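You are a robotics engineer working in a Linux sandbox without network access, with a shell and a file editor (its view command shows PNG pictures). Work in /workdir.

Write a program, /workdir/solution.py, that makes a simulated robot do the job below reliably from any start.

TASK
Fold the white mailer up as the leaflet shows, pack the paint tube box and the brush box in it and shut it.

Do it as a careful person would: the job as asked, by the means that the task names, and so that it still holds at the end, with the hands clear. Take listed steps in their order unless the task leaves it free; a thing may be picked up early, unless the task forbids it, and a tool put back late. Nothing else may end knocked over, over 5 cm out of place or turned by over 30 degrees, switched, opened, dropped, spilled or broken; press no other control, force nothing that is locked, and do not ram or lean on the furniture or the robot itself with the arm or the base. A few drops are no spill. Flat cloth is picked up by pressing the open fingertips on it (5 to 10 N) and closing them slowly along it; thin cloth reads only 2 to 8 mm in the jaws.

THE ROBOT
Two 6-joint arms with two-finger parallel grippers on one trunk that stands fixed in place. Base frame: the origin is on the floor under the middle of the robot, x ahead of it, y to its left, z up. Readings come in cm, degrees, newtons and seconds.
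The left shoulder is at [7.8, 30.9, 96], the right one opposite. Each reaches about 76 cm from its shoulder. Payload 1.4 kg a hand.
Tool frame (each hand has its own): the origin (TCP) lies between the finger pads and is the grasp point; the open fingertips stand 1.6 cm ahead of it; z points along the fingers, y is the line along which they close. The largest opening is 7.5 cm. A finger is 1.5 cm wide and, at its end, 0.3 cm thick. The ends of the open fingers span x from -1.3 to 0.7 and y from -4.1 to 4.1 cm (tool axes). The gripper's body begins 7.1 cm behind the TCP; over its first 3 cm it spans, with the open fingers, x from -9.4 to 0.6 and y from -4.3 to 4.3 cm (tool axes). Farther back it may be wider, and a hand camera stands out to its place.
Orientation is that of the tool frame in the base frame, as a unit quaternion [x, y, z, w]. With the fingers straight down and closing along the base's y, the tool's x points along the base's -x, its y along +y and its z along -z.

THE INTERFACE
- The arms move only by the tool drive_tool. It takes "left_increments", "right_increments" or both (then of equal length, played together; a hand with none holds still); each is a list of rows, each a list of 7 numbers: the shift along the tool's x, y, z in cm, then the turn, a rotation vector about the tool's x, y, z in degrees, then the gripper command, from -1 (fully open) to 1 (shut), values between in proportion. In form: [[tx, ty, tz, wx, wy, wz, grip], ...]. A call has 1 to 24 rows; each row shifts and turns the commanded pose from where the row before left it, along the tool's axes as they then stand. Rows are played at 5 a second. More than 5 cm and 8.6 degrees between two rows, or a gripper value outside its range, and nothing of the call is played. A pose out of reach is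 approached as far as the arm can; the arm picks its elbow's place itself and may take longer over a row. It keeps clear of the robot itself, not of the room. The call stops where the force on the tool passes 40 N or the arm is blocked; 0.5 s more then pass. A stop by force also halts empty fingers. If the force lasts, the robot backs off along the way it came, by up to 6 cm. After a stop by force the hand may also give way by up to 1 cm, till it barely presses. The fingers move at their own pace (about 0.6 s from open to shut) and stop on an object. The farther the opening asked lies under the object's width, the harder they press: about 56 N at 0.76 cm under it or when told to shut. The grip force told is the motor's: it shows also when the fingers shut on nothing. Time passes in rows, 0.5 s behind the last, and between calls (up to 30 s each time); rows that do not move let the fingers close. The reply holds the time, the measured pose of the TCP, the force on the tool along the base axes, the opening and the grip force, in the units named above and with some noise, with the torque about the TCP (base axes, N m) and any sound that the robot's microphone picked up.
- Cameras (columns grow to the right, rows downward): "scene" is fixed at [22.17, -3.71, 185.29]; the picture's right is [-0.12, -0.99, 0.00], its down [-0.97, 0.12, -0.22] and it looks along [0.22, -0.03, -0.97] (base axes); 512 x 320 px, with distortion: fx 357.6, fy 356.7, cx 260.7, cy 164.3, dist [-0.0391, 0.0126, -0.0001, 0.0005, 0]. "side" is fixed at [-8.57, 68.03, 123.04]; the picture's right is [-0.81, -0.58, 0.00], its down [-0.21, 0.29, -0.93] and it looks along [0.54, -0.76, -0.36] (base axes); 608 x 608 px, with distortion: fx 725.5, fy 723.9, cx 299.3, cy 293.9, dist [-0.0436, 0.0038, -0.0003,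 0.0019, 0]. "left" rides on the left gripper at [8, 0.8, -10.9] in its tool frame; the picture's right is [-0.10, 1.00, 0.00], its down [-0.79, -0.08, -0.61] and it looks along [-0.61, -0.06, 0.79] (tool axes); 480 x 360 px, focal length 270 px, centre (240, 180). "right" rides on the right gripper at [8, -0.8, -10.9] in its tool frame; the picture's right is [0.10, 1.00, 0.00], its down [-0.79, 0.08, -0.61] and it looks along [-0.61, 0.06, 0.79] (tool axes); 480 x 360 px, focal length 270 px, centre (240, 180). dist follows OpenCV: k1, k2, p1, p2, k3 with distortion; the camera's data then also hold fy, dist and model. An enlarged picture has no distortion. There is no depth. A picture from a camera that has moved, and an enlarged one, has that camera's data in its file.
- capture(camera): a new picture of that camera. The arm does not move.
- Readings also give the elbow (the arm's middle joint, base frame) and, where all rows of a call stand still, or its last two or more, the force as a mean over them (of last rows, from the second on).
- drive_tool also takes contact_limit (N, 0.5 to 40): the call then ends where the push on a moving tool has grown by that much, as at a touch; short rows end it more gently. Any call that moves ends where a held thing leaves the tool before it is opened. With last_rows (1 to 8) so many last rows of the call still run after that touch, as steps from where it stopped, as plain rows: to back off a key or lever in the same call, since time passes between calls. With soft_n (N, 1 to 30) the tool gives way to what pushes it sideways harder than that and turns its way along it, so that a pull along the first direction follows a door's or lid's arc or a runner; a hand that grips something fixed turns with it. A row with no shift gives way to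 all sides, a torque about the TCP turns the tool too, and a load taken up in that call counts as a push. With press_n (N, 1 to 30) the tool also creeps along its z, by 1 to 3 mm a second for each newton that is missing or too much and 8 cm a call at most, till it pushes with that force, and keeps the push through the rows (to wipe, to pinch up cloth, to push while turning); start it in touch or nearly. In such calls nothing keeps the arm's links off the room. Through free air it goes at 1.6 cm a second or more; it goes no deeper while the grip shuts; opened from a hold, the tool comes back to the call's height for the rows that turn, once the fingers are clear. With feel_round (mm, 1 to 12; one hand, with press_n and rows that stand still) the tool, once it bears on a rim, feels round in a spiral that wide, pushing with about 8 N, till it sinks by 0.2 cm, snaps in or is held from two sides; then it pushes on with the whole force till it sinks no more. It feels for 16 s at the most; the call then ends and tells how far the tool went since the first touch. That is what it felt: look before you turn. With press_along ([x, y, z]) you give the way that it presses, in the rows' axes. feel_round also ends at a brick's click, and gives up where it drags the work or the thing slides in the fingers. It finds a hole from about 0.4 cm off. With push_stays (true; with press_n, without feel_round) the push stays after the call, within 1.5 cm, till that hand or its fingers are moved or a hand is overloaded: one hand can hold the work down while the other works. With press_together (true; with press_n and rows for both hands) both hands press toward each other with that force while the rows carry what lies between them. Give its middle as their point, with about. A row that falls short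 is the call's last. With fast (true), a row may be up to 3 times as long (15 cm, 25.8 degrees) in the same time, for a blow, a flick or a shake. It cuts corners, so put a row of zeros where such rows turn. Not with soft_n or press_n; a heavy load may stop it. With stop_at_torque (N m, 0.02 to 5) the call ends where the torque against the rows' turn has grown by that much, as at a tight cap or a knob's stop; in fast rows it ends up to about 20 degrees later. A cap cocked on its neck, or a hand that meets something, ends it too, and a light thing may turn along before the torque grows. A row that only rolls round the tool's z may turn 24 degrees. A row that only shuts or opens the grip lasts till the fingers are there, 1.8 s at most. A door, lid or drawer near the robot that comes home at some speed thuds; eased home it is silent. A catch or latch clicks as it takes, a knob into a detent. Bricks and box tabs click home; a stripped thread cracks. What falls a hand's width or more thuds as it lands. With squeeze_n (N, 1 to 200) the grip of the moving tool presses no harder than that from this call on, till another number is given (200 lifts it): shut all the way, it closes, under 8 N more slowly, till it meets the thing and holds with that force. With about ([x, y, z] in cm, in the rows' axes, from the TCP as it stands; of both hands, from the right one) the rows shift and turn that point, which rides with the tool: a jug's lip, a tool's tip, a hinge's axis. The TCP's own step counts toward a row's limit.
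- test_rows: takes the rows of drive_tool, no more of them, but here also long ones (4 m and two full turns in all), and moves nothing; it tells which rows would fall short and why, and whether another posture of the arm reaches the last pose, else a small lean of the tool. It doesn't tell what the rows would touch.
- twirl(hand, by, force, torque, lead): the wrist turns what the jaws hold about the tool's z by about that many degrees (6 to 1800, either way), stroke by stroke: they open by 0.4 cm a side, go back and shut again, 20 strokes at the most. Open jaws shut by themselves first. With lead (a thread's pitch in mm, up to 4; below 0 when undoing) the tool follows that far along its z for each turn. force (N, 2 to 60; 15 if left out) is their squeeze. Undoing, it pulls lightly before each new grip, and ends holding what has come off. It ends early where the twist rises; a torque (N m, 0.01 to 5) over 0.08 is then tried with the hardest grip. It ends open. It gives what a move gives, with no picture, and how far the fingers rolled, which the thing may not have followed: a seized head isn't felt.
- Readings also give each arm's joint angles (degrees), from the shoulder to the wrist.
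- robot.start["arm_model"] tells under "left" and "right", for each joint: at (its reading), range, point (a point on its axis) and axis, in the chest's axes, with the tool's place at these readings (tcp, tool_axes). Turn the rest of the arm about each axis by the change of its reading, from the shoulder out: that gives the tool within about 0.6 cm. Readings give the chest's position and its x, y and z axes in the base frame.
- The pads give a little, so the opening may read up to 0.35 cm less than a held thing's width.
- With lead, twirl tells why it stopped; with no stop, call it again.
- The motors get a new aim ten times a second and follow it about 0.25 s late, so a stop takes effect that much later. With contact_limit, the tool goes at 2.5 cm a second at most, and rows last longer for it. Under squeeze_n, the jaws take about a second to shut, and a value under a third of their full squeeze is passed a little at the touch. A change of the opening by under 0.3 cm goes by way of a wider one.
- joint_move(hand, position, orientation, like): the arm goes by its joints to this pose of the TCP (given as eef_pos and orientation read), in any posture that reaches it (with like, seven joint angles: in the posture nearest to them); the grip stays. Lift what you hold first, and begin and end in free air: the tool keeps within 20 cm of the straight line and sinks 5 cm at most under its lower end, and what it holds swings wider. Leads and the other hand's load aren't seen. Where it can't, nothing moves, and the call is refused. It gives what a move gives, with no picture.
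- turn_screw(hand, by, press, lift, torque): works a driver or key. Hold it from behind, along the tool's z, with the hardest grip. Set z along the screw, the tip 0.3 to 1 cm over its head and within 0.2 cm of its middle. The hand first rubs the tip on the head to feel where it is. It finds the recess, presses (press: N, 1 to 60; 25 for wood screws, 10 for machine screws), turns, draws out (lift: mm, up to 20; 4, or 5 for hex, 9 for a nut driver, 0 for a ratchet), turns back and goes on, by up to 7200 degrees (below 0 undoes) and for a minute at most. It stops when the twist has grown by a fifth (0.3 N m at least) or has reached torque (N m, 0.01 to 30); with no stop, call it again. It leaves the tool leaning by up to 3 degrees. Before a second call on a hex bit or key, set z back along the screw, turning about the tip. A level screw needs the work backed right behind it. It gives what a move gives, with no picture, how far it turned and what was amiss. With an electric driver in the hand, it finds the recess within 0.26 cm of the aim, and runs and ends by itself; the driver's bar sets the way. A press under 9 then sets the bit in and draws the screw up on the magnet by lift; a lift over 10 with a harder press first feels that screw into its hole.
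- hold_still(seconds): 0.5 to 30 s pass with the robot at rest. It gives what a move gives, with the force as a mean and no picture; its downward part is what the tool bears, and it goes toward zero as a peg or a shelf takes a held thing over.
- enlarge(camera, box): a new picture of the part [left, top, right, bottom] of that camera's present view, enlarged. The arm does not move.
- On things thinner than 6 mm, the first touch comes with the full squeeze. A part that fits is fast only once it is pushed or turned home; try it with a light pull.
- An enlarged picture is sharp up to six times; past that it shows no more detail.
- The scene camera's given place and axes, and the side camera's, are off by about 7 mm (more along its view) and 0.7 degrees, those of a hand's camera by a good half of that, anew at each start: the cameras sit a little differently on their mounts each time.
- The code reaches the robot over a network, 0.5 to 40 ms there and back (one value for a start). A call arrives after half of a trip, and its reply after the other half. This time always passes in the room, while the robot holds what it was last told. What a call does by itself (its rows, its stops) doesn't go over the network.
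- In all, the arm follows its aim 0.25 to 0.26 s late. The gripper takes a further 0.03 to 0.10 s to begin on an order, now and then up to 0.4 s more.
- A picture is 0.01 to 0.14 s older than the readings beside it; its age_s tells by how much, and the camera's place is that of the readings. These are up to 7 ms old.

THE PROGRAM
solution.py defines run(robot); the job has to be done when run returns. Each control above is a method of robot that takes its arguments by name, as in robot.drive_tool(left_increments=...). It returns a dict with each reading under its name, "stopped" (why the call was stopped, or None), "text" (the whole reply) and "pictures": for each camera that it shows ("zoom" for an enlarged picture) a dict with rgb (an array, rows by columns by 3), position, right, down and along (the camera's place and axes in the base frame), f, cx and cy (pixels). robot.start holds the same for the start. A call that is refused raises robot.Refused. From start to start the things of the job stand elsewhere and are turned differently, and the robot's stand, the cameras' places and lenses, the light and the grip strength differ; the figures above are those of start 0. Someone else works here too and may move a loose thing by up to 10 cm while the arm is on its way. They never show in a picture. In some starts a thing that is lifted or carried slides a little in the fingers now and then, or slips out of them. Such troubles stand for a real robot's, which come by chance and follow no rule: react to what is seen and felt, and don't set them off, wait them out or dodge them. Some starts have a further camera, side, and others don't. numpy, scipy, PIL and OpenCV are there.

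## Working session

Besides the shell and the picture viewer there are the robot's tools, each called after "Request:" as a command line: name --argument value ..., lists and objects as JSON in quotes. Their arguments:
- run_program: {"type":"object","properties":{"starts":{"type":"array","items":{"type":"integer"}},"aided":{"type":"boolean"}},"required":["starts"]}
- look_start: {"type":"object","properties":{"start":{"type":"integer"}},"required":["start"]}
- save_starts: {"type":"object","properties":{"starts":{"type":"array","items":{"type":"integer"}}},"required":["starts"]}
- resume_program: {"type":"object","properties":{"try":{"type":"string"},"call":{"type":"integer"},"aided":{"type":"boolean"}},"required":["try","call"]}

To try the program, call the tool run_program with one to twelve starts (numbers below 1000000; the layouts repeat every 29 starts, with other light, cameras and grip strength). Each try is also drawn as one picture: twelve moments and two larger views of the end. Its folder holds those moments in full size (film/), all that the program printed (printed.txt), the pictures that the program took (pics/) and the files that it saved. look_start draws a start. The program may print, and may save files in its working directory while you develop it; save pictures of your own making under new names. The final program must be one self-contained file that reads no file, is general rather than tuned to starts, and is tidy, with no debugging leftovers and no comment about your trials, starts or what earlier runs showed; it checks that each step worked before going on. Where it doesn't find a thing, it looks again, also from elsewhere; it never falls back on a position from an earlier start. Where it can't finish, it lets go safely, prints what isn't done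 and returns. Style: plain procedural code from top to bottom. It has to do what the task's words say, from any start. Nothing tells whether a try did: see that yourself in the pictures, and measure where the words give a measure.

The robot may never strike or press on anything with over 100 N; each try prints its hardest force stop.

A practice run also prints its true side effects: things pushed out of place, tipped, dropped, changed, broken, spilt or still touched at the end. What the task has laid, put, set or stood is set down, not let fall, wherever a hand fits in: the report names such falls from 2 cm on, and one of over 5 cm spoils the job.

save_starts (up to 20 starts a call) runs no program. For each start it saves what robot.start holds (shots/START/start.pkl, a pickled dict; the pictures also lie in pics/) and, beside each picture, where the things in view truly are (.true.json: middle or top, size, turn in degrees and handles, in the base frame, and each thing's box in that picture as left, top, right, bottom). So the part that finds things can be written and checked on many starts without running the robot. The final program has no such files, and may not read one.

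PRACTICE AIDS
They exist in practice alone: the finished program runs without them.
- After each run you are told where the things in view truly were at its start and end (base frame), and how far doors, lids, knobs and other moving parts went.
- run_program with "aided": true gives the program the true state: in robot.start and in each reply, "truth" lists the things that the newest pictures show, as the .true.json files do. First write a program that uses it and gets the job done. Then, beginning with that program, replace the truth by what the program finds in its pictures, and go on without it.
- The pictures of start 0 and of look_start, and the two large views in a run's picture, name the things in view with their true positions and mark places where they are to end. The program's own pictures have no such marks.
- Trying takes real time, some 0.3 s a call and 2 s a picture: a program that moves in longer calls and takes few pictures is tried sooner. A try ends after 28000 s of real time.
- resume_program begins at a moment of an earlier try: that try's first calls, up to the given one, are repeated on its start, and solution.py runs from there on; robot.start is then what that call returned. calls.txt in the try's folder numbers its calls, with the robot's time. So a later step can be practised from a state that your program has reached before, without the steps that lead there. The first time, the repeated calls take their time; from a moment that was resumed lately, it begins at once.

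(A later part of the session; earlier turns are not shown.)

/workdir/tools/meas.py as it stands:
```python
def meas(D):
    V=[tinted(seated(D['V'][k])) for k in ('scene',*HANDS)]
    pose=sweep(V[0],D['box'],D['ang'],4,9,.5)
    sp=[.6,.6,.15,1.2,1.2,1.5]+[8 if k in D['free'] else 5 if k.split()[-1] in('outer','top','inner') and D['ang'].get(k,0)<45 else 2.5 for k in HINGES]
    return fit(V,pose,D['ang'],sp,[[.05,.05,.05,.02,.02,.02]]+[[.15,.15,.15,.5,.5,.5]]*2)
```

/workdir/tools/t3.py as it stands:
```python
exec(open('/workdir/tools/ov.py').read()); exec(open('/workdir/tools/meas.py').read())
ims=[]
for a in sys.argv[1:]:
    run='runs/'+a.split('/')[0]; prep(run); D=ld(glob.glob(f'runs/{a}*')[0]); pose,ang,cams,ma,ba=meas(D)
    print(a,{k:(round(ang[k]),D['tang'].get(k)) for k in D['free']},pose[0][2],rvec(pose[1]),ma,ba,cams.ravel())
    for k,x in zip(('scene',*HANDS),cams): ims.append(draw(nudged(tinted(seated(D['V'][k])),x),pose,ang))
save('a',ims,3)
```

```bash
cd /workdir; sed -n '/== over/,/== fear/p' runs/060_start2/trace.txt | head -5; grep -n "front front\|^# [0-9]* front back" runs/060_start2/trace.txt | head; awk '/^# [0-9]+ over/{f=1} f' runs/060_start2/trace.txt | sed -E 's/ +/ /g' | cut -c1-170 | head -48; echo; awk '/^# [0-9]+ over/{f=1} f' runs/060_start0/trace.txt | sed -E 's/ +/ /g' | cut -c1-170 | head -17
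```

```text
125:# 127 front back=89 front=87 Lfe=-9 @42.3 -9.3 74.2 y-9 t0
# 123 over back=89 front=146 Lfe=-22 @42.3 -9.2 74.1 y-9 t0
124 l [-6.3 6. 8.4] e[-0. 0. -0.1] F[ 1 -1 -2] g0.00 r [ 4.4 -2. 10.6] e[-0.4 -0.4 -0.6] F[ 1 1 12] g0.20
# 127 front back=89 front=87 Lfe=-9 @42.3 -9.3 74.2 y-9 t0
128 l [-6.4 6.3 8.4] e[-0. 0.1 -0.1] F[ 1 -1 -1] g0.00 r [ 4.3 -2. 10.6] e[-0.5 -0.2 -0.6] F[0 2 8] g0.20
129 l [-6.5 11. 1.6] e[0. 0.1 0. ] F[-1 2 1] g0.00 r [ 4.3 -2. 10.6] e[-0.5 -0.2 -0.6] F[0 3 8] g0.20
130 l [-1.9 9.8 1.9] e[0.3 0. 0.2] F[-1 2 1] g0.00 r [ 4.2 -2. 10.6] e[-0.5 -0.2 -0.6] F[0 3 8] g0.20
131 l [-3.8 8.8 3.2] e[ 0.8 -0.5 0.6] F[-1 0 0] g4.43 r [ 4.2 -2.1 10.6] e[-0.6 -0.2 -0.6] F[0 3 9] g0.20
132 l [-4.4 9.2 3. ] e[ 0.1 -0.1 0.3] F[0 0 0] g4.43 r [ 4.2 -2.1 10.6] e[-0.6 -0.2 -0.6] F[1 3 9] g0.20
133 l [-4. 8.3 2.8] e[-0. -0.1 0.2] F[0 0 0] g3.76 r [ 4.2 -2.1 10.6] e[-0.6 -0.2 -0.6] F[0 2 8] g0.20
134 l [-3.8 7.7 2.4] e[-0.5 0.5 -0.3] F[-1 1 0] g2.81 r [ 4.2 -2.1 10.6] e[-0.6 -0.2 -0.6] F[-1 3 8] g0.20
135 l [-3.7 7.5 2.4] e[-0.4 0.3 -0.3] F[-2 2 0] g2.82 r [ 4.2 -2.1 10.6] e[-0.6 -0.3 -0.6] F[1 3 8] g0.20
136 l [-3.6 7.5 2.5] e[-0.3 0.3 -0.3] F[-1 3 1] g2.82 r [ 4.2 -2.1 10.6] e[-0.6 -0.3 -0.6] F[ 1 1 10] g0.20
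137 l [-4.8 5.6 2.4] e[-0.6 0.2 -0.3] F[1 1 0] g0.29 r [ 4.2 -2.2 10.6] e[-0.6 -0.4 -0.6] F[1 1 9] g0.20
# 137 pinched l tip [-4.8 5.6 2.4] err [-0.6 0.2 -0.3] F [1 1 0] g 0.29
138 l [-4.3 14.8 6. ] e[ 0. 0.1 -0. ] F[ 1 -1 -1] g4.36 r [ 4.2 -2.2 10.6] e[-0.6 -0.4 -0.6] F[ 0 1 10] g0.20
# 141 fearL back=91 front=87 Lfe=14 @42.2 -9.7 74.1 y-8 t0
# TEXT EAR MISSED
142 l [-6.4 11. 1.6] e[0.1 0.1 0. ] F[0 0 1] g0.00 r [ 4.2 -1.9 10.6] e[-0.6 -0.4 -0.6] F[-1 3 9] g0.20
143 l [-1.8 9.7 2.1] e[ 0.4 -0. 0.3] F[-1 1 1] g0.00 r [ 4.2 -1.9 10.6] e[-0.6 -0.4 -0.6] F[ 1 2 10] g0.20
144 l [-3.8 9.2 3.1] e[ 0.8 -0.1 0.4] F[-2 0 0] g4.37 r [ 4.2 -1.9 10.6] e[-0.6 -0.4 -0.6] F[ 0 2 10] g0.20
145 l [-4.2 9.2 2.8] e[ 0.3 -0.1 0.2] F[-1 1 1] g4.37 r [ 4.2 -1.9 10.6] e[-0.6 -0.4 -0.6] F[ 0 2 10] g0.20
146 l [-4. 8.7 2.6] e[-0.1 0.3 -0.1] F[-2 1 1] g3.77 r [ 4.2 -1.9 10.6] e[-0.6 -0.4 -0.6] F[ 1 2 10] g0.20
147 l [-3.6 8. 2.6] e[-0.3 0.8 -0.2] F[-2 3 1] g2.78 r [ 4.2 -1.9 10.6] e[-0.6 -0.4 -0.6] F[ 0 2 10] g0.20
148 l [-3.5 7.9 2.5] e[-0.1 0.7 -0.2] F[-2 3 2] g2.78 r [ 4.2 -1.9 10.6] e[-0.6 -0.4 -0.6] F[ 0 1 10] g0.20
149 l [-3.4 7.8 2.4] e[-0.1 0.6 -0.3] F[-2 5 1] g2.78 r [ 4.2 -2. 10.6] e[-0.6 -0.4 -0.6] F[ 1 1 10] g0.20
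150 l [-4.6 7.4 1.4] e[-0.3 2. -1.2] F[-1 5 0] g0.00 r [ 4.3 -2.2 10.6] e[-0.5 -0.7 -0.6] F[ 1 -1 10] g0.20
# 150 pinched l tip [-4.6 7.4 1.4] err [-0.3 2. -1.2] F [-1 5 0] g 0.0
151 l [-4.3 14.8 6. ] e[ 0. 0.1 -0. ] F[ 0 0 -1] g4.40 r [ 4.3 -2.2 10.6] e[-0.5 -0.7 -0.6] F[ 1 0 11] g0.20
# 154 fearL back=91 front=85 Lfe=55 lid=-3 @42.3 -10.1 74.1 y-8 t0
# TEXT EAR MISSED
155 l [-6.5 11.1 1.6] e[0. 0.2 0.1] F[-2 0 2] g0.00 r [ 4.2 -1.9 10.6] e[-0.5 -0.7 -0.6] F[0 1 9] g0.20
156 l [-1.5 9.5 2.6] e[ 0.8 -0.2 0.8] F[-1 1 1] g0.00 r [ 4.2 -1.8 10.6] e[-0.5 -0.7 -0.6] F[ 1 0 10] g0.20
157 l [-3.7 8.8 3.4] e[ 1. -0.5 0.8] F[-1 0 0] g4.39 r [ 4.1 -1.9 10.6] e[-0.5 -0.7 -0.6] F[1 1 9] g0.20
158 l [-4.1 9. 3.1] e[ 0.5 -0.3 0.5] F[ 1 -1 1] g4.42 r [ 4.1 -1.9 10.6] e[-0.5 -0.7 -0.6] F[1 0 9] g0.20
159 l [-4.6 9.4 2.8] e[0. 0.1 0.1] F[0 0 0] g4.40 r [ 4.1 -1.9 10.6] e[-0.5 -0.7 -0.6] F[1 0 9] g0.20
160 l [-4.1 8.3 2.8] e[-0. -0.1 0.1] F[-1 0 1] g3.82 r [ 4.1 -1.9 10.6] e[-0.5 -0.7 -0.6] F[ 1 1 10] g0.20
161 l [-3.7 7.7 2.5] e[-0.3 0.5 -0.2] F[-2 2 0] g2.80 r [ 4.1 -1.9 10.6] e[-0.5 -0.7 -0.6] F[ 1 1 11] g0.20
162 l [-3.7 7.1 2.6] e[-0.3 -0.1 -0.2] F[0 0 0] g2.80 r [ 4.1 -1.9 10.6] e[-0.5 -0.7 -0.6] F[1 0 9] g0.20
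163 l [-4.8 5.5 2.5] e[-0.5 0.1 -0.1] F[1 1 0] g0.24 r [ 4.1 -1.9 10.6] e[-0.5 -0.7 -0.6] F[ 0 1 10] g0.20
# 163 pinched l tip [-4.8 5.5 2.5] err [-0.5 0.1 -0.1] F [1 1 0] g 0.24
164 l [-4.5 14.8 5.9] e[ 0.1 0.1 -0.1] F[ 1 -1 -1] g4.44 r [ 4.1 -1.9 10.6] e[-0.5 -0.7 -0.6] F[ 0 0 11] g0.20
# 167 fearL back=91 front=87 Lfe=21 lid=-3 @42.3 -10.1 74.1 y-8 t0
# TEXT EAR MISSED

# 107 over back=87 front=144 Lfe=-17 @41.1 -8.7 74.1 y-9 t0
108 l [-6.4 6. 8.3] e[-0.1 0. -0.2] F[ 1 -1 0] g0.00 r [ 4.9 -1.7 10.9] e[ 0.1 -0.2 -0.3] F[ 0 1 13] g0.21
# 111 front back=87 front=86 Lfe=-5 @41.1 -8.7 74.2 y-9 t0
112 l [-6.6 6. 8.3] e[-0.1 0.1 -0.2] F[ 1 -1 0] g0.00 r [ 4.8 -1.8 10.8] e[-0. -0.1 -0.4] F[ 0 0 11] g0.21
113 l [-6.5 10.9 1.4] e[-0. -0. -0.1] F[0 1 1] g0.00 r [ 4.8 -1.8 10.8] e[-0. -0.1 -0.4] F[ 0 2 12] g0.21
114 l [-2.5 9.7 1.6] e[-0.3 -0.1 -0.2] F[-3 1 1] g0.00 r [ 4.8 -1.8 10.8] e[-0. -0.1 -0.4] F[ 0 2 12] g0.21
115 l [-4.1 9.2 2.8] e[ 0.5 -0.1 0.2] F[-1 1 0] g4.37 r [ 4.8 -1.8 10.8] e[-0. -0.1 -0.4] F[-1 1 12] g0.21
116 l [-4.4 9.2 2.7] e[ 0.2 -0.1 0. ] F[ 0 1 -2] g4.37 r [ 4.8 -1.8 10.8] e[-0. -0.1 -0.4] F[ 0 1 13] g0.21
117 l [-4.2 8.4 2.6] e[-0.2 0. -0.1] F[-1 1 0] g3.75 r [ 4.8 -1.8 10.8] e[-0. -0.1 -0.4] F[ 0 2 13] g0.21
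118 l [-3.8 7.2 2.6] e[-0.4 0. -0.2] F[0 2 1] g2.77 r [ 4.8 -1.8 10.8] e[-0. -0.1 -0.4] F[ 0 1 12] g0.21
119 l [-3.5 7.2 2.5] e[-0.2 0. -0.2] F[0 1 0] g2.77 r [ 4.8 -1.8 10.8] e[-0. -0.1 -0.4] F[ 0 1 13] g0.21
120 l [-4.4 5.8 2.4] e[-0.1 0.4 -0.3] F[1 1 1] g0.53 r [ 4.8 -1.9 10.8] e[-0. -0.1 -0.4] F[ 0 1 13] g0.21
# 120 pinched l tip [-4.4 5.8 2.4] err [-0.1 0.4 -0.3] F [1 1 1] g 0.53
121 l [-4.5 14.7 5.7] e[-0. 0. -0.3] F[0 0 0] g4.42 r [ 4.8 -1.9 10.8] e[-0. -0.1 -0.4] F[ 0 0 15] g0.21
# 124 fearL back=87 front=83 Lfe=93 @41.1 -8.8 74.2 y-9 t0
125 l [ 1.9 18. 10. ] e[-0.1 0. -0. ] F[-2 0 0] g4.42 r [ 5.5 -1.8 10.8] e[ 0.3 -0. -0.4] F[ 1 2 12] g0.21
126 l [ 6.4 10.6 2.8] e[-0.1 -0. 0.2] F[-1 0 0] g0.00 r [ 5.5 -1.8 10.8] e[ 0.3 -0. -0.4] F[ 0 3 11] g0.21
```

```bash
cd /workdir; for r in runs/05[5-9]* runs/060*; do echo -n "${r:5} "; grep -h "scoop side" $r/log.txt | tr '\n' ' '; grep -h "^TEXT [A-Z]" $r/log.txt | sed -E 's/TEXT //; s/ [-0-9.e]+//g' | tr '\n' ','; grep -h -E "^[0-9]+ front .*@" $r/log.txt | head -1 | grep -oE " (front|[LR]fe)=[-0-9]+" | tr -d '\n'; echo; done
```

```text
055_start0 scoop side -1 {'right': -3, 'left': -3} WING MISSED,WING MISSED,WINGS OUT,WINGS OUT,WINGS OUT, front=86
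055_start11 scoop side 1 {'left': -3, 'right': -3} NO CLICK,EAR MISSED,WING MISSED,WING MISSED,WING MISSED, front=84
055_start15 scoop side 1 {'left': -3, 'right': 0} NO CLICK,EAR MISSED,WING MISSED,WING MISSED,WING MISSED,WING MISSED, front=84
055_start2 scoop side -1 {'right': -3, 'left': 12} EAR MISSED,NO CLICK,WING MISSED,WING MISSED,WING MISSED,WINGS OUT,WINGS OUT,WINGS OUT, front=85
055_start4 scoop side -1 {'right': -3, 'left': -3} EAR MISSED,WING MISSED,WING MISSED,WINGS OUT,WINGS OUT,WINGS OUT, front=85
055_start7 scoop side 1 {'left': -3, 'right': -15} WING MISSED,WING MISSED,WINGS OUT,WINGS OUT,WINGS OUT, front=86 Rfe=-5
056_start0 scoop side -1 {'right': -3, 'left': -3}  front=86 Lfe=-7
056_start11 scoop side 1 {'left': -3, 'right': -3} NO CLICK,WINGS OUT, front=84
056_start15 scoop side 1 {'left': -3, 'right': 0} NO CLICK,WING MISSED,WINGS OUT, front=85
056_start2 
056_start4 scoop side -1 {'right': -3, 'left': -3} WINGS OUT,WINGS OUT,WINGS OUT, front=84
056_start7 scoop side 1 {'left': -3, 'right': -15} NO CLICK,NO CLICK,WINGS OUT,WINGS OUT,WINGS OUT, front=86
057_start0 scoop side -1 {'right': -3, 'left': -3}  front=85
057_start11 scoop side 1 {'left': -3, 'right': -3} ITEM LOST left, front=84
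057_start15 scoop side 1 {'left': -3, 'right': 0} NO CLICK, front=86 Rfe=-6
057_start2 scoop side -1 {'right': -3, 'left': 12} SCOOP MISSED,SCOOP MISSED, front=86 Lfe=-4
057_start4 scoop side -1 {'right': -3, 'left': -3} EAR MISSED, front=84
057_start7 scoop side 1 {'left': -3, 'right': -15} NO CLICK, front=84
058_start0 scoop side -1 {'right': -3, 'left': -3} NOT SHUT,NOT SHUT,NOT SHUT, front=86 Lfe=-3
058_start11 scoop side 1 {'left': -3, 'right': -3} NO CLICK,NOT SHUT,NOT SHUT,NOT SHUT, front=84
058_start15 scoop side 1 {'left': -3, 'right': 0} NO CLICK,EAR MISSED,NOT SHUT,NOT SHUT,NOT SHUT, front=85
058_start2 scoop side -1 {'right': -3, 'left': 12} SCOOP MISSED,EAR MISSED,EAR MISSED,NO CLICK,NOT SHUT,NOT SHUT,NOT SHUT, front=85
058_start4 scoop side -1 {'right': -3, 'left': -3} SLID,FRONT MISSED, Lfe=-14
058_start7 scoop side 1 {'left': -3, 'right': -15} EAR MISSED,NO CLICK,NOT SHUT,NOT SHUT,NOT SHUT, front=85
059_start0 scoop side -1 {'right': -3, 'left': -3} NOT SHUT,NOT SHUT,NOT SHUT, front=85
059_start11 scoop side 1 {'left': -3, 'right': -3} NOT SHUT,NOT SHUT,NOT SHUT, front=85
059_start15 scoop side 1 {'left': -3, 'right': 0} EAR MISSED,EAR MISSED,NOT SHUT,NOT SHUT,NOT SHUT, front=86 Rfe=-6
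059_start2 scoop side -1 {'right': -3, 'left': 12} SCOOP MISSED,SCOOP MISSED,EAR MISSED,NO CLICK,NO CLICK,NOT SHUT,NOT SHUT,NOT SHUT, front=87 Lfe=-9
059_start4 scoop side -1 {'right': -3, 'left': -3} NOT SHUT, front=84
059_start7 scoop side 1 {'left': -3, 'right': -15} NOT SHUT,NOT SHUT,NOT SHUT, front=86 Rfe=-5
060_start0 scoop side -1 {'right': -3, 'left': -3}  front=86 Lfe=-5
060_start11 scoop side 1 {'left': -3, 'right': -3} EAR MISSED,SLID,WING MISSED, front=84
060_start2 scoop side -1 {'right': -3, 'left': 12} SCOOP MISSED,EAR MISSED,EAR MISSED,EAR MISSED, front=87 Lfe=-9
060_start3 scoop side -1 {'right': -3, 'left': 0} ITEM LOST right, front=87 Lfe=-9
060_start7 scoop side 1 {'left': -3, 'right': -15}  front=86 Rfe=-5
060_start9 scoop side -1 {'right': -3, 'left': -3} NO CLICK, front=86 Lfe=-6
```

```bash
cd /workdir; python3 tools/t3.py 060_start2/d127 060_start2/d141 060_start11/d1*fearR; ls runs/060_start11/d*fear*; awk '/^# [0-9]+ over/{f=1} f' runs/060_start11/trace.txt | sed -E 's/ +/ /g' | cut -c1-170 | grep -B12 -m1 "EAR MISSED"; for r in 059_start15 058_start7 057_start4; do grep -B13 -m1 "EAR MISSED" runs/$r/trace.txt | sed -E 's/ +/ /g' | cut -c1-140; done
```

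```text
060_start2/d127 {'front': (87, 86.9), 'back': (89, 89.2)} 73.92296608954042 [-0.87 -0.39 -9.39] 145.60000000000002 2.4 [-0.02 -0.01  0.   -0.    0.01 -0.    0.02  0.06 -0.05  0.23  0.07  0.41  0.14  0.02  0.12  0.27 -0.15 -0.34]
060_start2/d141 {'left front ear': (12, 14.5), 'front': (88, 87.0), 'back': (91, 91.0)} 74.0374078441652 [ 0.38 -0.5  -8.52] 147.6 5.6000000000000005 [-0.02 -0.    0.   -0.    0.01  0.    0.11  0.05 -0.11  0.15  0.02 -0.03  0.08  0.02  0.06  0.22 -0.14 -0.29]
060_start11/d1*fearR {'right front ear': (94, 92.5), 'front': (85, 82.4), 'back': (89, 90.6)} 74.03470232835714 [-0.12 -0.64 11.03] 160.0 3.2 [-0.03 -0.   -0.01 -0.    0.01 -0.    0.24 -0.01  0.12 -0.47 -0.23  0.33  0.05  0.06 -0.07 -0.09 -0.02  0.37]
runs/060_start11/d127_fearR.pkl
runs/060_start11/d142_fearR.pkl
runs/060_start11/d193_fearL.pkl
115 l [ 4.9 2. 10.9] e[ 0.2 0.3 -0.3] F[ 0 0 12] g0.23 r [-5.3 -9.3 2.3] e[-0.6 0. -0.3] F[-4 -3 0] g4.35
116 l [ 5. 2. 10.9] e[ 0.2 0.3 -0.3] F[ 1 -1 11] g0.23 r [-5.1 -9.3 2.6] e[-0.5 -0. -0.1] F[-4 -2 0] g4.34
117 l [ 5. 2. 10.9] e[ 0.2 0.3 -0.3] F[ 0 0 13] g0.23 r [-5.5 -8.8 1.9] e[-1.5 -0.4 -0.8] F[-2 -3 0] g3.86
118 l [ 5. 2. 10.9] e[ 0.2 0.3 -0.3] F[ 0 1 14] g0.23 r [-5.4 -8.8 1.9] e[-1.3 -0.4 -0.8] F[-4 -4 0] g3.81
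119 l [ 5. 2. 10.9] e[ 0.2 0.3 -0.3] F[ 2 1 11] g0.23 r [-5.2 -8.8 2. ] e[-1.2 -0.4 -0.7] F[-5 -4 0] g3.81
120 l [ 5.1 2.1 10.9] e[ 0.3 0.4 -0.3] F[ 1 1 12] g0.23 r [-5.3 -6.1 2.6] e[-1.8 1.1 -0.1] F[-1 -1 0] g2.84
121 l [ 5.1 2.1 10.9] e[ 0.3 0.4 -0.3] F[ 0 0 13] g0.23 r [-4.9 -6.3 2.8] e[-1.5 0.9 -0. ] F[-3 0 1] g2.78
122 l [ 5.1 2.1 10.9] e[ 0.3 0.4 -0.3] F[ 1 0 12] g0.23 r [-4.7 -6.4 2.9] e[-1.3 0.8 0.1] F[-3 0 -1] g2.77
123 l [ 5.1 2.1 10.9] e[ 0.3 0.4 -0.3] F[ 0 0 12] g0.23 r [-4.5 -5.4 2.6] e[-0.2 0. -0. ] F[0 0 0] g0.00
# 123 pinched r tip [-4.5 -5.4 2.6] err [-0.2 0. -0. ] F [0 0 0] g 0.0
124 l [ 5.1 2.1 10.9] e[ 0.3 0.4 -0.3] F[ 1 0 13] g0.23 r [ -4.7 -14.6 6. ] e[-0.1 0.1 0. ] F[ 0 0 -1] g4.36
# 127 fearR back=91 front=84 Rfe=17 @42.1 9.8 74.2 y12 t0
# TEXT EAR MISSED
116 l [ 4.9 1.9 10.9] e[ 0.1 0.2 -0.3] F[ 0 -1 11] g0.19 r [-5.1 -9.4 2.4] e[-0.5 -0.1 -0.3] F[-4 -1 0] g4.37
117 l [ 4.9 2. 10.9] e[ 0.1 0.2 -0.3] F[ 0 0 10] g0.19 r [-5.1 -9.4 2.3] e[-0.5 -0.1 -0.3] F[-4 -2 0] g4.36
118 l [ 4.9 2. 10.9] e[ 0.1 0.2 -0.3] F[ 1 0 11] g0.19 r [-5. -9.5 2.4] e[-0.4 -0.2 -0.2] F[-3 -2 1] g4.35
119 l [ 4.9 2. 10.9] e[ 0.1 0.3 -0.3] F[ 0 0 11] g0.19 r [-5.1 -9. 2. ] e[-1.1 -0.6 -0.7] F[-4 -5 1] g3.76
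120 l [ 4.9 2. 10.9] e[ 0.1 0.3 -0.3] F[ 0 1 11] g0.19 r [-5. -9. 2.1] e[-1. -0.6 -0.6] F[-2 -5 -1] g3.71
121 l [ 4.9 2. 10.9] e[ 0.2 0.3 -0.3] F[ 1 1 11] g0.19 r [-4.8 -8.9 2.1] e[-0.9 -0.5 -0.6] F[-3 -6 1] g3.75
122 l [ 4.9 2. 10.9] e[ 0.2 0.3 -0.3] F[ 1 2 11] g0.19 r [-5.4 -6. 2.7] e[-2. 1.2 -0.1] F[-3 -3 1] g2.83
123 l [ 4.9 2.1 10.9] e[ 0.2 0.3 -0.3] F[ 0 1 10] g0.19 r [-5.1 -6.3 2.7] e[-1.7 0.9 -0. ] F[-2 -1 0] g2.82
124 l [ 5. 2.1 10.9] e[ 0.2 0.3 -0.3] F[ 0 0 11] g0.19 r [-4.8 -6.4 2.7] e[-1.5 0.8 0. ] F[-3 -1 1] g2.79
125 l [ 5. 2.1 10.9] e[ 0.2 0.4 -0.3] F[ 0 1 11] g0.19 r [-4.5 -5.5 2.5] e[-0.2 -0.1 -0.1] F[ 1 0 -1] g0.00
# 125 pinched r tip [-4.5 -5.5 2.5] err [-0.2 -0.1 -0.1] F [ 1 0 -1] g 0.0
126 l [ 5.1 2.1 10.9] e[ 0.3 0.4 -0.3] F[-1 -1 12] g0.19 r [ -4.4 -14.8 6.1] e[-0. -0. 0.1] F[0 0 0] g4.39
# 129 fearR back=91 front=86 Rfe=18 @43.8 9.8 74.2 y11 t0
# TEXT EAR MISSED
120 l [ 4.6 1.8 10.7] e[-0.2 0. -0.5] F[ 0 -3 8] g0.19 r [ -6.2 -10.7 1.6] e[0.3 0.2 0.2] F[ 0 -1 0] g0.02
121 l [ 4.8 2.2 10.7] e[-0. 0.3 -0.5] F[1 0 9] g0.19 r [-2.7 -9.8 1.9] e[-0.4 -0. -0. ] F[-4 -3 2] g0.02
122 l [ 4.9 2.3 10.7] e[ 0.1 0.5 -0.5] F[ 0 -1 8] g0.19 r [-4.8 -9.2 2.7] e[-0.1 0.1 0. ] F[-2 -1 0] g4.37
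123 l [ 4.9 2.3 10.7] e[ 0.1 0.5 -0.5] F[ 1 0 10] g0.19 r [-4.9 -8.9 2.1] e[-0.9 -0.5 -0.6] F[-2 -3 1] g3.74
124 l [ 4.9 2.3 10.7] e[ 0.1 0.5 -0.5] F[ 2 0 10] g0.19 r [-4.9 -8.9 2.1] e[-0.8 -0.5 -0.6] F[-3 -3 1] g3.74
125 l [ 4.9 2.3 10.7] e[ 0.1 0.5 -0.5] F[ 2 -1 9] g0.19 r [-4.8 -8.8 2.2] e[-0.7 -0.4 -0.5] F[-4 -4 1] g3.77
126 l [ 5. 2.5 10.7] e[ 0.2 0.6 -0.5] F[1 1 9] g0.19 r [-5.3 -6.4 2.6] e[-1.9 0.8 -0.1] F[-2 -3 0] g2.83
127 l [ 5. 2.5 10.7] e[ 0.2 0.6 -0.5] F[1 0 8] g0.19 r [-4.9 -6.6 2.7] e[-1.4 0.6 -0.1] F[-4 -2 1] g2.81
128 l [ 5. 2.5 10.7] e[ 0.2 0.7 -0.5] F[ 2 0 10] g0.19 r [-4.7 -6.7 2.7] e[-1.2 0.5 -0. ] F[-3 -1 -1] g2.80
129 l [ 5. 2.5 10.7] e[ 0.2 0.7 -0.5] F[ 0 -1 8] g0.19 r [-4.3 -5.2 2.8] e[0. 0.2 0.1] F[1 0 0] g0.00
# 129 pinched r tip [-4.3 -5.2 2.8] err [0. 0.2 0.1] F [1 0 0] g 0.0
130 l [ 5.1 2.5 10.7] e[ 0.3 0.7 -0.5] F[ 0 0 10] g0.23 r [ -4.4 -14.6 6.1] e[0.1 0.1 0.1] F[0 0 0] g4.42
# 133 fearR back=95 front=85 lid=-5 Rfe=17 @38.4 9.9 74.2 y11 t0
# TEXT EAR MISSED
118 l [-5.1 9.4 2.7] e[-0.4 0.1 0. ] F[-3 2 0] g4.46 r [ 4.8 -2. 10.8] e[-0. -0.1 -0.4] F[ 0 1 10] g0.22
119 l [-5.1 9.4 2.6] e[-0.4 0.1 -0. ] F[-3 1 1] g4.46 r [ 4.8 -2. 10.8] e[-0. -0.1 -0.4] F[2 1 9] g0.22
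120 l [-5. 9.4 2.6] e[-0.4 0.1 -0.1] F[-3 1 1] g4.45 r [ 4.8 -2. 10.8] e[-0. -0.1 -0.4] F[0 1 9] g0.22
121 l [-5.3 9. 2.2] e[-1.2 0.6 -0.5] F[-2 4 2] g3.82 r [ 4.8 -2. 10.8] e[-0. -0.2 -0.4] F[ 1 1 12] g0.22
122 l [-5.1 8.9 2.2] e[-1.1 0.5 -0.5] F[-4 5 1] g3.79 r [ 4.8 -2.1 10.8] e[ 0.1 -0.2 -0.4] F[ 1 0 11] g0.22
123 l [-4.9 8.8 2.3] e[-0.9 0.4 -0.4] F[-3 5 0] g3.79 r [ 4.9 -2.2 10.8] e[ 0.1 -0.3 -0.4] F[1 0 9] g0.22
124 l [-5.5 6.2 2.9] e[-2. -1. 0.2] F[-1 2 0] g2.77 r [ 4.9 -2.2 10.8] e[ 0.1 -0.4 -0.4] F[ 0 -1 10] g0.22
125 l [-5.1 6.4 2.9] e[-1.7 -0.8 0.1] F[-3 2 0] g2.77 r [ 4.9 -2.2 10.8] e[ 0.1 -0.4 -0.4] F[ 1 1 10] g0.22
126 l [-4.9 6.5 2.8] e[-1.5 -0.7 0.1] F[-5 2 1] g2.76 r [ 4.9 -2.2 10.8] e[ 0.1 -0.4 -0.4] F[ 0 0 11] g0.22
127 l [-4.6 5.5 2.8] e[-0.3 0.1 0.1] F[ 1 1 -1] g0.01 r [ 4.9 -2.3 10.8] e[ 0.1 -0.4 -0.4] F[ 1 1 10] g0.22
# 127 pinched l tip [-4.6 5.5 2.8] err [-0.3 0.1 0.1] F [ 1 1 -1] g 0.01
128 l [-4.7 14.7 5.9] e[-0.1 -0. -0.1] F[ 0 0 -1] g4.36 r [ 5. -2.3 10.8] e[ 0.2 -0.4 -0.4] F[ 0 1 11] g0.22
# 131 fearL back=90 front=84 Lfe=22 @40.1 -9.8 74.1 y-10 t0
# TEXT EAR MISSED
```

View /workdir/v/a.png

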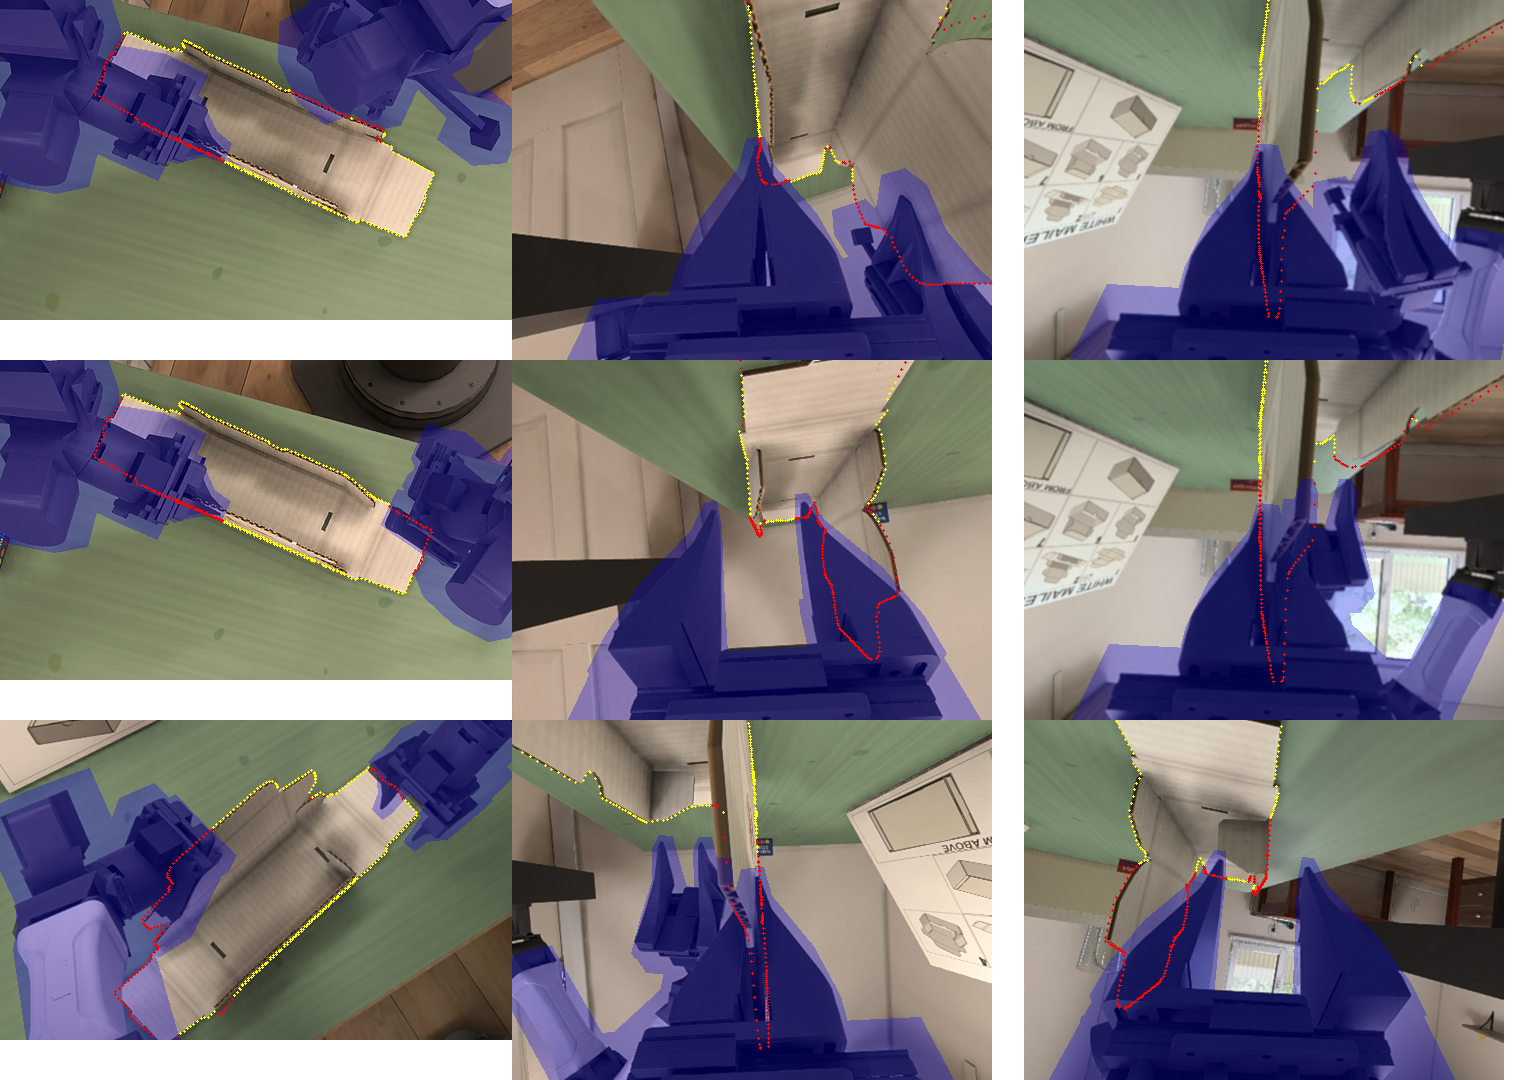

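```bash
cd /workdir; for r in 060_start2 059_start2; do sed -n '/scoop side/,/ held /p' runs/$r/trace.txt | sed -E 's/ +/ /g' | grep -v "^# [0-9]* \(down\|in\) " | cut -c1-150 | head -34; echo; done; sed -n '/scoop side/,/ held /p' runs/060_start0/trace.txt | sed -E 's/ +/ /g' | grep -v "^# [0-9]* \(down\|in\) " | cut -c1-150; tail -5 runs/056_start2/log.txt | cut -c1-200
```

```text
# scoop side -1 {'right': -3, 'left': 12}
32 l [ 1.6 18.1 4.3] e[-0. -0.1 -0. ] F[-3 -1 0] g3.05 r [ 1.5 -18.3 4.3] e[-0.1 -0. 0.1] F[0 0 0] g3.06
# 35 flat @48.6 7.9 74.1 y-21 t0
36 l [ 1.8 18. 1.1] e[ 0.2 -0. 0.2] F[ 3 0 -1] g3.05 r [ 1.5 -18.1 0.8] e[-0.2 -0.1 -0. ] F[-1 0 0] g3.06
37 l [ 1.6 17.7 0.1] e[-0.1 -0.1 -0.2] F[1 0 1] g3.05 r [ 1.8 -17.8 0.3] e[0.1 0. 0.1] F[-2 -2 1] g3.06
38 l [ 1.5 18. 0.3] e[-0.1 0.2 -0.1] F[2 0 0] g3.05 r [ 1.8 -17.8 0.2] e[ 0.1 0. -0.1] F[-2 -1 2] g3.06
39 l [ 1.7 16.9 0.2] e[ 0. -0.3 -0.1] F[0 2 0] g3.05 r [ 1.6 -17. 0.2] e[ 0. 0.3 -0. ] F[-1 -4 2] g3.06
40 l [ 1.7 16.5 0.3] e[ 0.1 -0.7 -0.1] F[2 1 0] g3.06 r [ 2. -16.4 3.6] e[-0. 0.9 0.9] F[0 0 1] g3.07
41 l [ 1.7 16.5 0.3] e[ 0.1 -0.8 -0.1] F[2 2 0] g3.04 r [ 2.2 -13.4 2.2] e[0.1 0.2 0.6] F[-1 -4 3] g3.07
42 l [ 1.7 16.4 0.3] e[ 0.1 -0.9 -0. ] F[1 1 1] g3.05 r [ 2.3 -14.4 0.9] e[0.2 0.1 0.4] F[0 0 1] g0.00
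# 42 scooped r tip [ 2.3 -14.4 0.9] err [0.2 0.1 0.4] F [0 0 1] g 0.0
43 l [ 1.8 14.7 8.3] e[ 0.2 0. -0.1] F[ 0 0 -1] g3.05 r [ 2.3 -14.4 0.9] e[0.2 0.1 0.4] F[0 0 2] g0.00
44 l [ 1.8 14.7 8.3] e[ 0.2 0. -0.1] F[ 0 1 -1] g3.05 r [ 2.1 -15.9 7. ] e[ 0. -0.1 0. ] F[ 1 1 -2] g2.99
# TEXT SCOOP MISSED
45 l [ 1.8 18.3 4.6] e[0.2 0.1 0.2] F[-2 0 0] g3.05 r [ 1.7 -18.2 4.4] e[ 0.1 -0. 0.1] F[0 0 0] g2.99
# 48 flat @48.5 7.5 74.2 y-21 t0
49 l [ 1.7 18.1 1.1] e[0.1 0.1 0.2] F[0 1 1] g3.05 r [ 1.8 -18. 1. ] e[0.2 0. 0.1] F[0 0 0] g2.99
50 l [ 1.7 17.9 0.4] e[0.1 0.1 0. ] F[ 0 0 -1] g3.05 r [ 1.6 -17.7 0.3] e[-0. 0.1 0.1] F[-2 0 0] g2.99
51 l [ 1.4 17.7 0.1] e[-0.3 -0.1 -0.2] F[-1 1 1] g3.05 r [ 1.9 -17.9 0.1] e[ 0.3 -0. -0.1] F[1 0 5] g2.98
52 l [ 1.4 17.1 0.2] e[-0.2 -0.2 -0.1] F[-1 2 1] g3.05 r [ 1.7 -16.9 0.2] e[ 0. 0.4 -0. ] F[-1 -3 1] g3.03
53 l [ 1.5 16.9 0.2] e[-0.2 -0.3 -0.1] F[-1 2 1] g3.05 r [ 2. -17.1 3.1] e[-0.1 0.2 0.3] F[ 0 -2 1] g3.02
# 54 TEXT ['stopped in row 8 (right hand): the force on the tool passed its limit at 40 N (the readings are from after the']
# 54 STOP l tip [ 1.7 16.5 0.5] err [ 0.1 -0.8 0.1] F [-1 0 1] g 3.04
# 54 STOP r tip [ 2.9 -14.2 1.9] err [ 0.8 -0.6 0.4] F [ 0 0 -1] g 3.01
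# STOP cmd [np.float64(1.4832548634385097)]
# 56 stop Rin=2 Rout=4 Rtop=3 @49.0 9.3 74.4 y-23 t2
57 l [ 1.7 16.2 0.5] e[ 0.1 -1. 0.2] F[2 1 1] g3.04 r [ 2.4 -13.8 1.9] e[ 0.4 -0.2 0.4] F[ 0 -2 2] g3.01
58 l [ 1.7 16. 0.5] e[ 0.1 -1.3 0.2] F[1 1 2] g3.04 r [ 2.2 -13.9 1.6] e[0.2 0.6 1.1] F[0 2 2] g0.20
# 58 scooped r tip [ 2.2 -13.9 1.6] err [0.2 0.6 1.1] F [0 2 2] g 0.2
59 l [ 1.7 14.7 8.3] e[ 0.1 0. -0. ] F[2 1 0] g3.04 r [ 2.3 -13.8 1.7] e[0.2 0.6 1.2] F[1 1 2] g0.21
# 62 held Rin=24 Rtop=13 @48.6 9.4 74.3 y-24 t1

# scoop side -1 {'right': -3, 'left': 12}
32 l [ 1.7 18. 4.5] e[ 0.1 -0.2 0.2] F[-2 0 0] g3.05 r [ 1.5 -18.2 4.3] e[-0.1 0. 0.1] F[-2 -2 0] g2.96
# 35 flat @48.6 7.9 74.1 y-21 t0
36 l [ 1.8 17.9 1.2] e[ 0.2 -0.1 0.3] F[-1 -1 1] g3.05 r [ 1.5 -18.1 0.8] e[-0.1 -0.1 -0. ] F[-1 -2 0] g2.96
37 l [ 1.6 17.7 0.4] e[-0. -0.1 0.1] F[0 1 1] g3.05 r [ 1.8 -17.7 0.4] e[0.1 0.1 0.1] F[-1 -1 0] g2.96
38 l [ 1.5 17.9 0.3] e[-0.2 0.1 -0. ] F[-2 -1 1] g3.02 r [ 1.6 -17.7 0.2] e[-0. 0.1 -0.1] F[2 1 3] g2.95
39 l [ 1.6 17.1 0.4] e[-0. -0.1 0.1] F[1 3 0] g3.04 r [ 1.6 -16.9 0.3] e[-0.1 0.3 0. ] F[-1 -4 1] g3.00
40 l [ 1.7 16.7 0.4] e[ 0.1 -0.6 0.1] F[1 1 1] g3.06 r [ 2. -16.4 3.6] e[-0.1 0.9 0.9] F[0 1 1] g2.98
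41 l [ 1.7 16.5 0.5] e[ 0.1 -0.7 0.1] F[1 2 0] g3.07 r [ 2.1 -13.4 2.1] e[0.1 0.2 0.5] F[-1 -2 2] g2.97
42 l [ 1.7 16.5 0.5] e[ 0.1 -0.7 0.1] F[2 2 0] g3.06 r [ 2.2 -14.4 0.9] e[0.2 0.1 0.4] F[0 0 1] g0.01
# 42 scooped r tip [ 2.2 -14.4 0.9] err [0.2 0.1 0.4] F [0 0 1] g 0.01
43 l [ 1.5 14.6 8.1] e[-0.2 -0.1 -0.2] F[-1 -1 -1] g3.06 r [ 2.3 -14.4 0.9] e[0.2 0.1 0.4] F[0 0 2] g0.01
44 l [ 1.5 14.6 8.2] e[-0.1 -0.1 -0.2] F[1 0 0] g3.06 r [ 2.1 -15.9 7. ] e[ 0. -0.1 0. ] F[ 0 0 -1] g2.99
# TEXT SCOOP MISSED
45 l [ 1.7 18.2 4.5] e[ 0. -0. 0.1] F[-2 -1 -2] g3.06 r [ 1.7 -18.2 4.4] e[ 0.1 -0. 0.1] F[-2 -2 1] g2.99
# 48 flat @48.5 7.6 74.2 y-21 t0
49 l [ 1.5 18. 1.1] e[-0.1 0. 0.2] F[-1 1 1] g3.06 r [ 1.9 -18. 1. ] e[0.2 0. 0.1] F[1 0 0] g2.99
50 l [ 1.7 17.8 0.5] e[ 0. -0. 0.1] F[-1 -1 0] g3.06 r [ 1.8 -17.6 0.4] e[0.1 0.2 0.1] F[ 0 -1 1] g2.99
51 l [ 1.5 18. 0.3] e[-0.1 0.2 -0. ] F[2 0 3] g3.04 r [ 1.7 -17.9 0.1] e[ 0.1 -0.1 -0.1] F[1 0 4] g2.99
52 l [ 1.6 17.1 0.4] e[-0.1 -0.1 0. ] F[-2 2 2] g3.07 r [ 1.8 -16.9 0.3] e[0.1 0.4 0. ] F[-1 -2 1] g3.00
53 l [ 1.7 16.5 0.5] e[ 0. -0.8 0.2] F[1 2 2] g3.00 r [ 2. -16.5 3.6] e[-0.1 0.8 0.8] F[0 1 1] g3.02
54 l [ 1.7 16.4 0.5] e[ 0. -0.8 0.2] F[1 2 1] g3.05 r [ 2.3 -13.5 2.1] e[0.2 0.1 0.5] F[-2 -4 4] g3.02
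55 l [ 1.7 16.4 0.5] e[ 0. -0.8 0.2] F[1 2 0] g3.07 r [ 2.3 -14.4 0.9] e[0.2 0.1 0.4] F[0 0 0] g0.00
# 55 scooped r tip [ 2.3 -14.4 0.9] err [0.2 0.1 0.4] F [0 0 0] g 0.0
56 l [ 1.6 14.6 8.2] e[-0.1 -0.1 -0.2] F[-1 1 -1] g3.07 r [ 2.3 -14.4 0.9] e[0.2 0.1 0.4] F[0 0 0] g0.00
57 l [ 1.5 14.5 8.2] e[-0.1 -0.2 -0.1] F[0 0 0] g3.07 r [ 2.2 -15.9 6.9] e[ 0.1 -0.1 -0. ] F[ 1 1 -1] g3.02
# TEXT SCOOP MISSED
58 l [ 1.6 18.1 4.5] e[-0. -0.1 0.1] F[0 0 0] g3.07 r [ 1.7 -18.3 4.3] e[ 0.1 -0.1 0.1] F[ 0 -1 1] g3.02
# 61 flat @48.5 7.2 74.2 y-21 t0
62 l [ 1.6 18. 0.9] e[-0. -0. 0.] F[-2 0 0] g3.07 r [ 1.8 -18. 0.9] e[ 0.2 -0. 0.1] F[ 0 -1 0] g3.02
63 l [ 1.6 17.8 0.3] e[-0. -0. -0.] F[-1 0 0] g3.07 r [ 1.8 -17.7 0.4] e[0.2 0.1 0.1] F[-1 -1 0] g3.02
64 l [ 1.6 17.8 0.3] e[-0.1 0. -0. ] F[1 0 2] g3.05 r [ 1.8 -18. 0.1] e[ 0.2 -0.1 -0.1] F[1 1 4] g3.02
65 l [ 1.7 17. 0.4] e[ 0.1 -0.3 0.1] F[2 3 1] g3.05 r [ 1.7 -17. 0.2] e[ 0.1 0.3 -0. ] F[-1 -4 1] g3.02
66 l [ 1.7 17. 0.4] e[ 0.1 -0.3 0.1] F[1 3 1] g3.05 r [ 2.1 -17.1 3. ] e[0.1 0.2 0.3] F[ 0 -1 1] g3.01

# scoop side -1 {'right': -3, 'left': -3}
32 l [ 1.7 18.3 4.2] e[ 0.1 0.1 -0. ] F[-2 1 0] g3.02 r [ 1.5 -18.4 4.4] e[-0.2 -0.2 0.1] F[ 0 -1 0] g3.04
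# 35 flat @41.1 -4.9 74.1 y-1 t0
36 l [ 1.8 18. 1. ] e[ 0.1 -0. 0.1] F[0 0 1] g3.02 r [ 1.6 -18. 0.9] e[ 0. -0. 0.1] F[ 0 -1 0] g3.04
37 l [ 1.6 17.8 0.3] e[-0. -0. 0.] F[1 0 2] g3.03 r [ 1.8 -17.8 0.4] e[0.2 0. 0.2] F[0 0 0] g3.04
38 l [ 1.7 17.9 0.3] e[0. 0. 0.] F[1 0 6] g3.02 r [ 1.8 -17.8 0.4] e[ 0.1 -0. 0.1] F[-1 -1 2] g3.04
39 l [ 1.6 16.7 0.4] e[-0. -0.6 0.1] F[1 3 1] g3.06 r [ 1.8 -17.4 0.4] e[ 0.2 -0.2 0.1] F[-1 -4 1] g3.09
40 l [ 1.6 16.7 0.3] e[-0. -0.5 0.1] F[0 2 3] g3.06 r [ 1.7 -17. 2.8] e[-0.4 0.3 0.1] F[ 0 -1 1] g3.02
41 l [ 1.6 16.9 0.3] e[-0. -0.4 0.1] F[0 3 5] g3.06 r [ 3.1 -15.4 1.5] e[ 1. -1.8 -0.1] F[ 0 -7 2] g3.05
42 l [ 1.6 16.9 0.3] e[-0. -0.4 0.1] F[-1 2 3] g3.06 r [ 2.4 -14.4 0.9] e[0.3 0.1 0.4] F[-1 0 1] g0.26
# 42 scooped r tip [ 2.4 -14.4 0.9] err [0.3 0.1 0.4] F [-1 0 1] g 0.26
43 l [ 1.6 14.7 8.1] e[-0.1 0. -0.1] F[-2 0 -1] g3.03 r [ 2.4 -14.4 0.9] e[0.3 0.1 0.4] F[-1 0 1] g0.26
# 46 held Rin=14 Rout=6 Rtop=20 @40.2 -5.2 74.2 y-2 t0
18 TEXT ['stopped in row 12 (right hand): the held thing left the tool; the commanded pose is now the measured one']
18 STOP l tip [-7.3 33.6  1.1] err [-0.2 -0.1 -0.2] F [0 0 0] g 1.11
18 STOP r tip [ 21.6 -38.9   4.2] err [0.8 0.1 1.9] F [-1 -1  2] g 0.0
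STOP cmd [np.float64(0.6205561480348342), np.float64(2.797797328105765)]
20 stop  @48.6 7.9 74.1 y-21 t0
```

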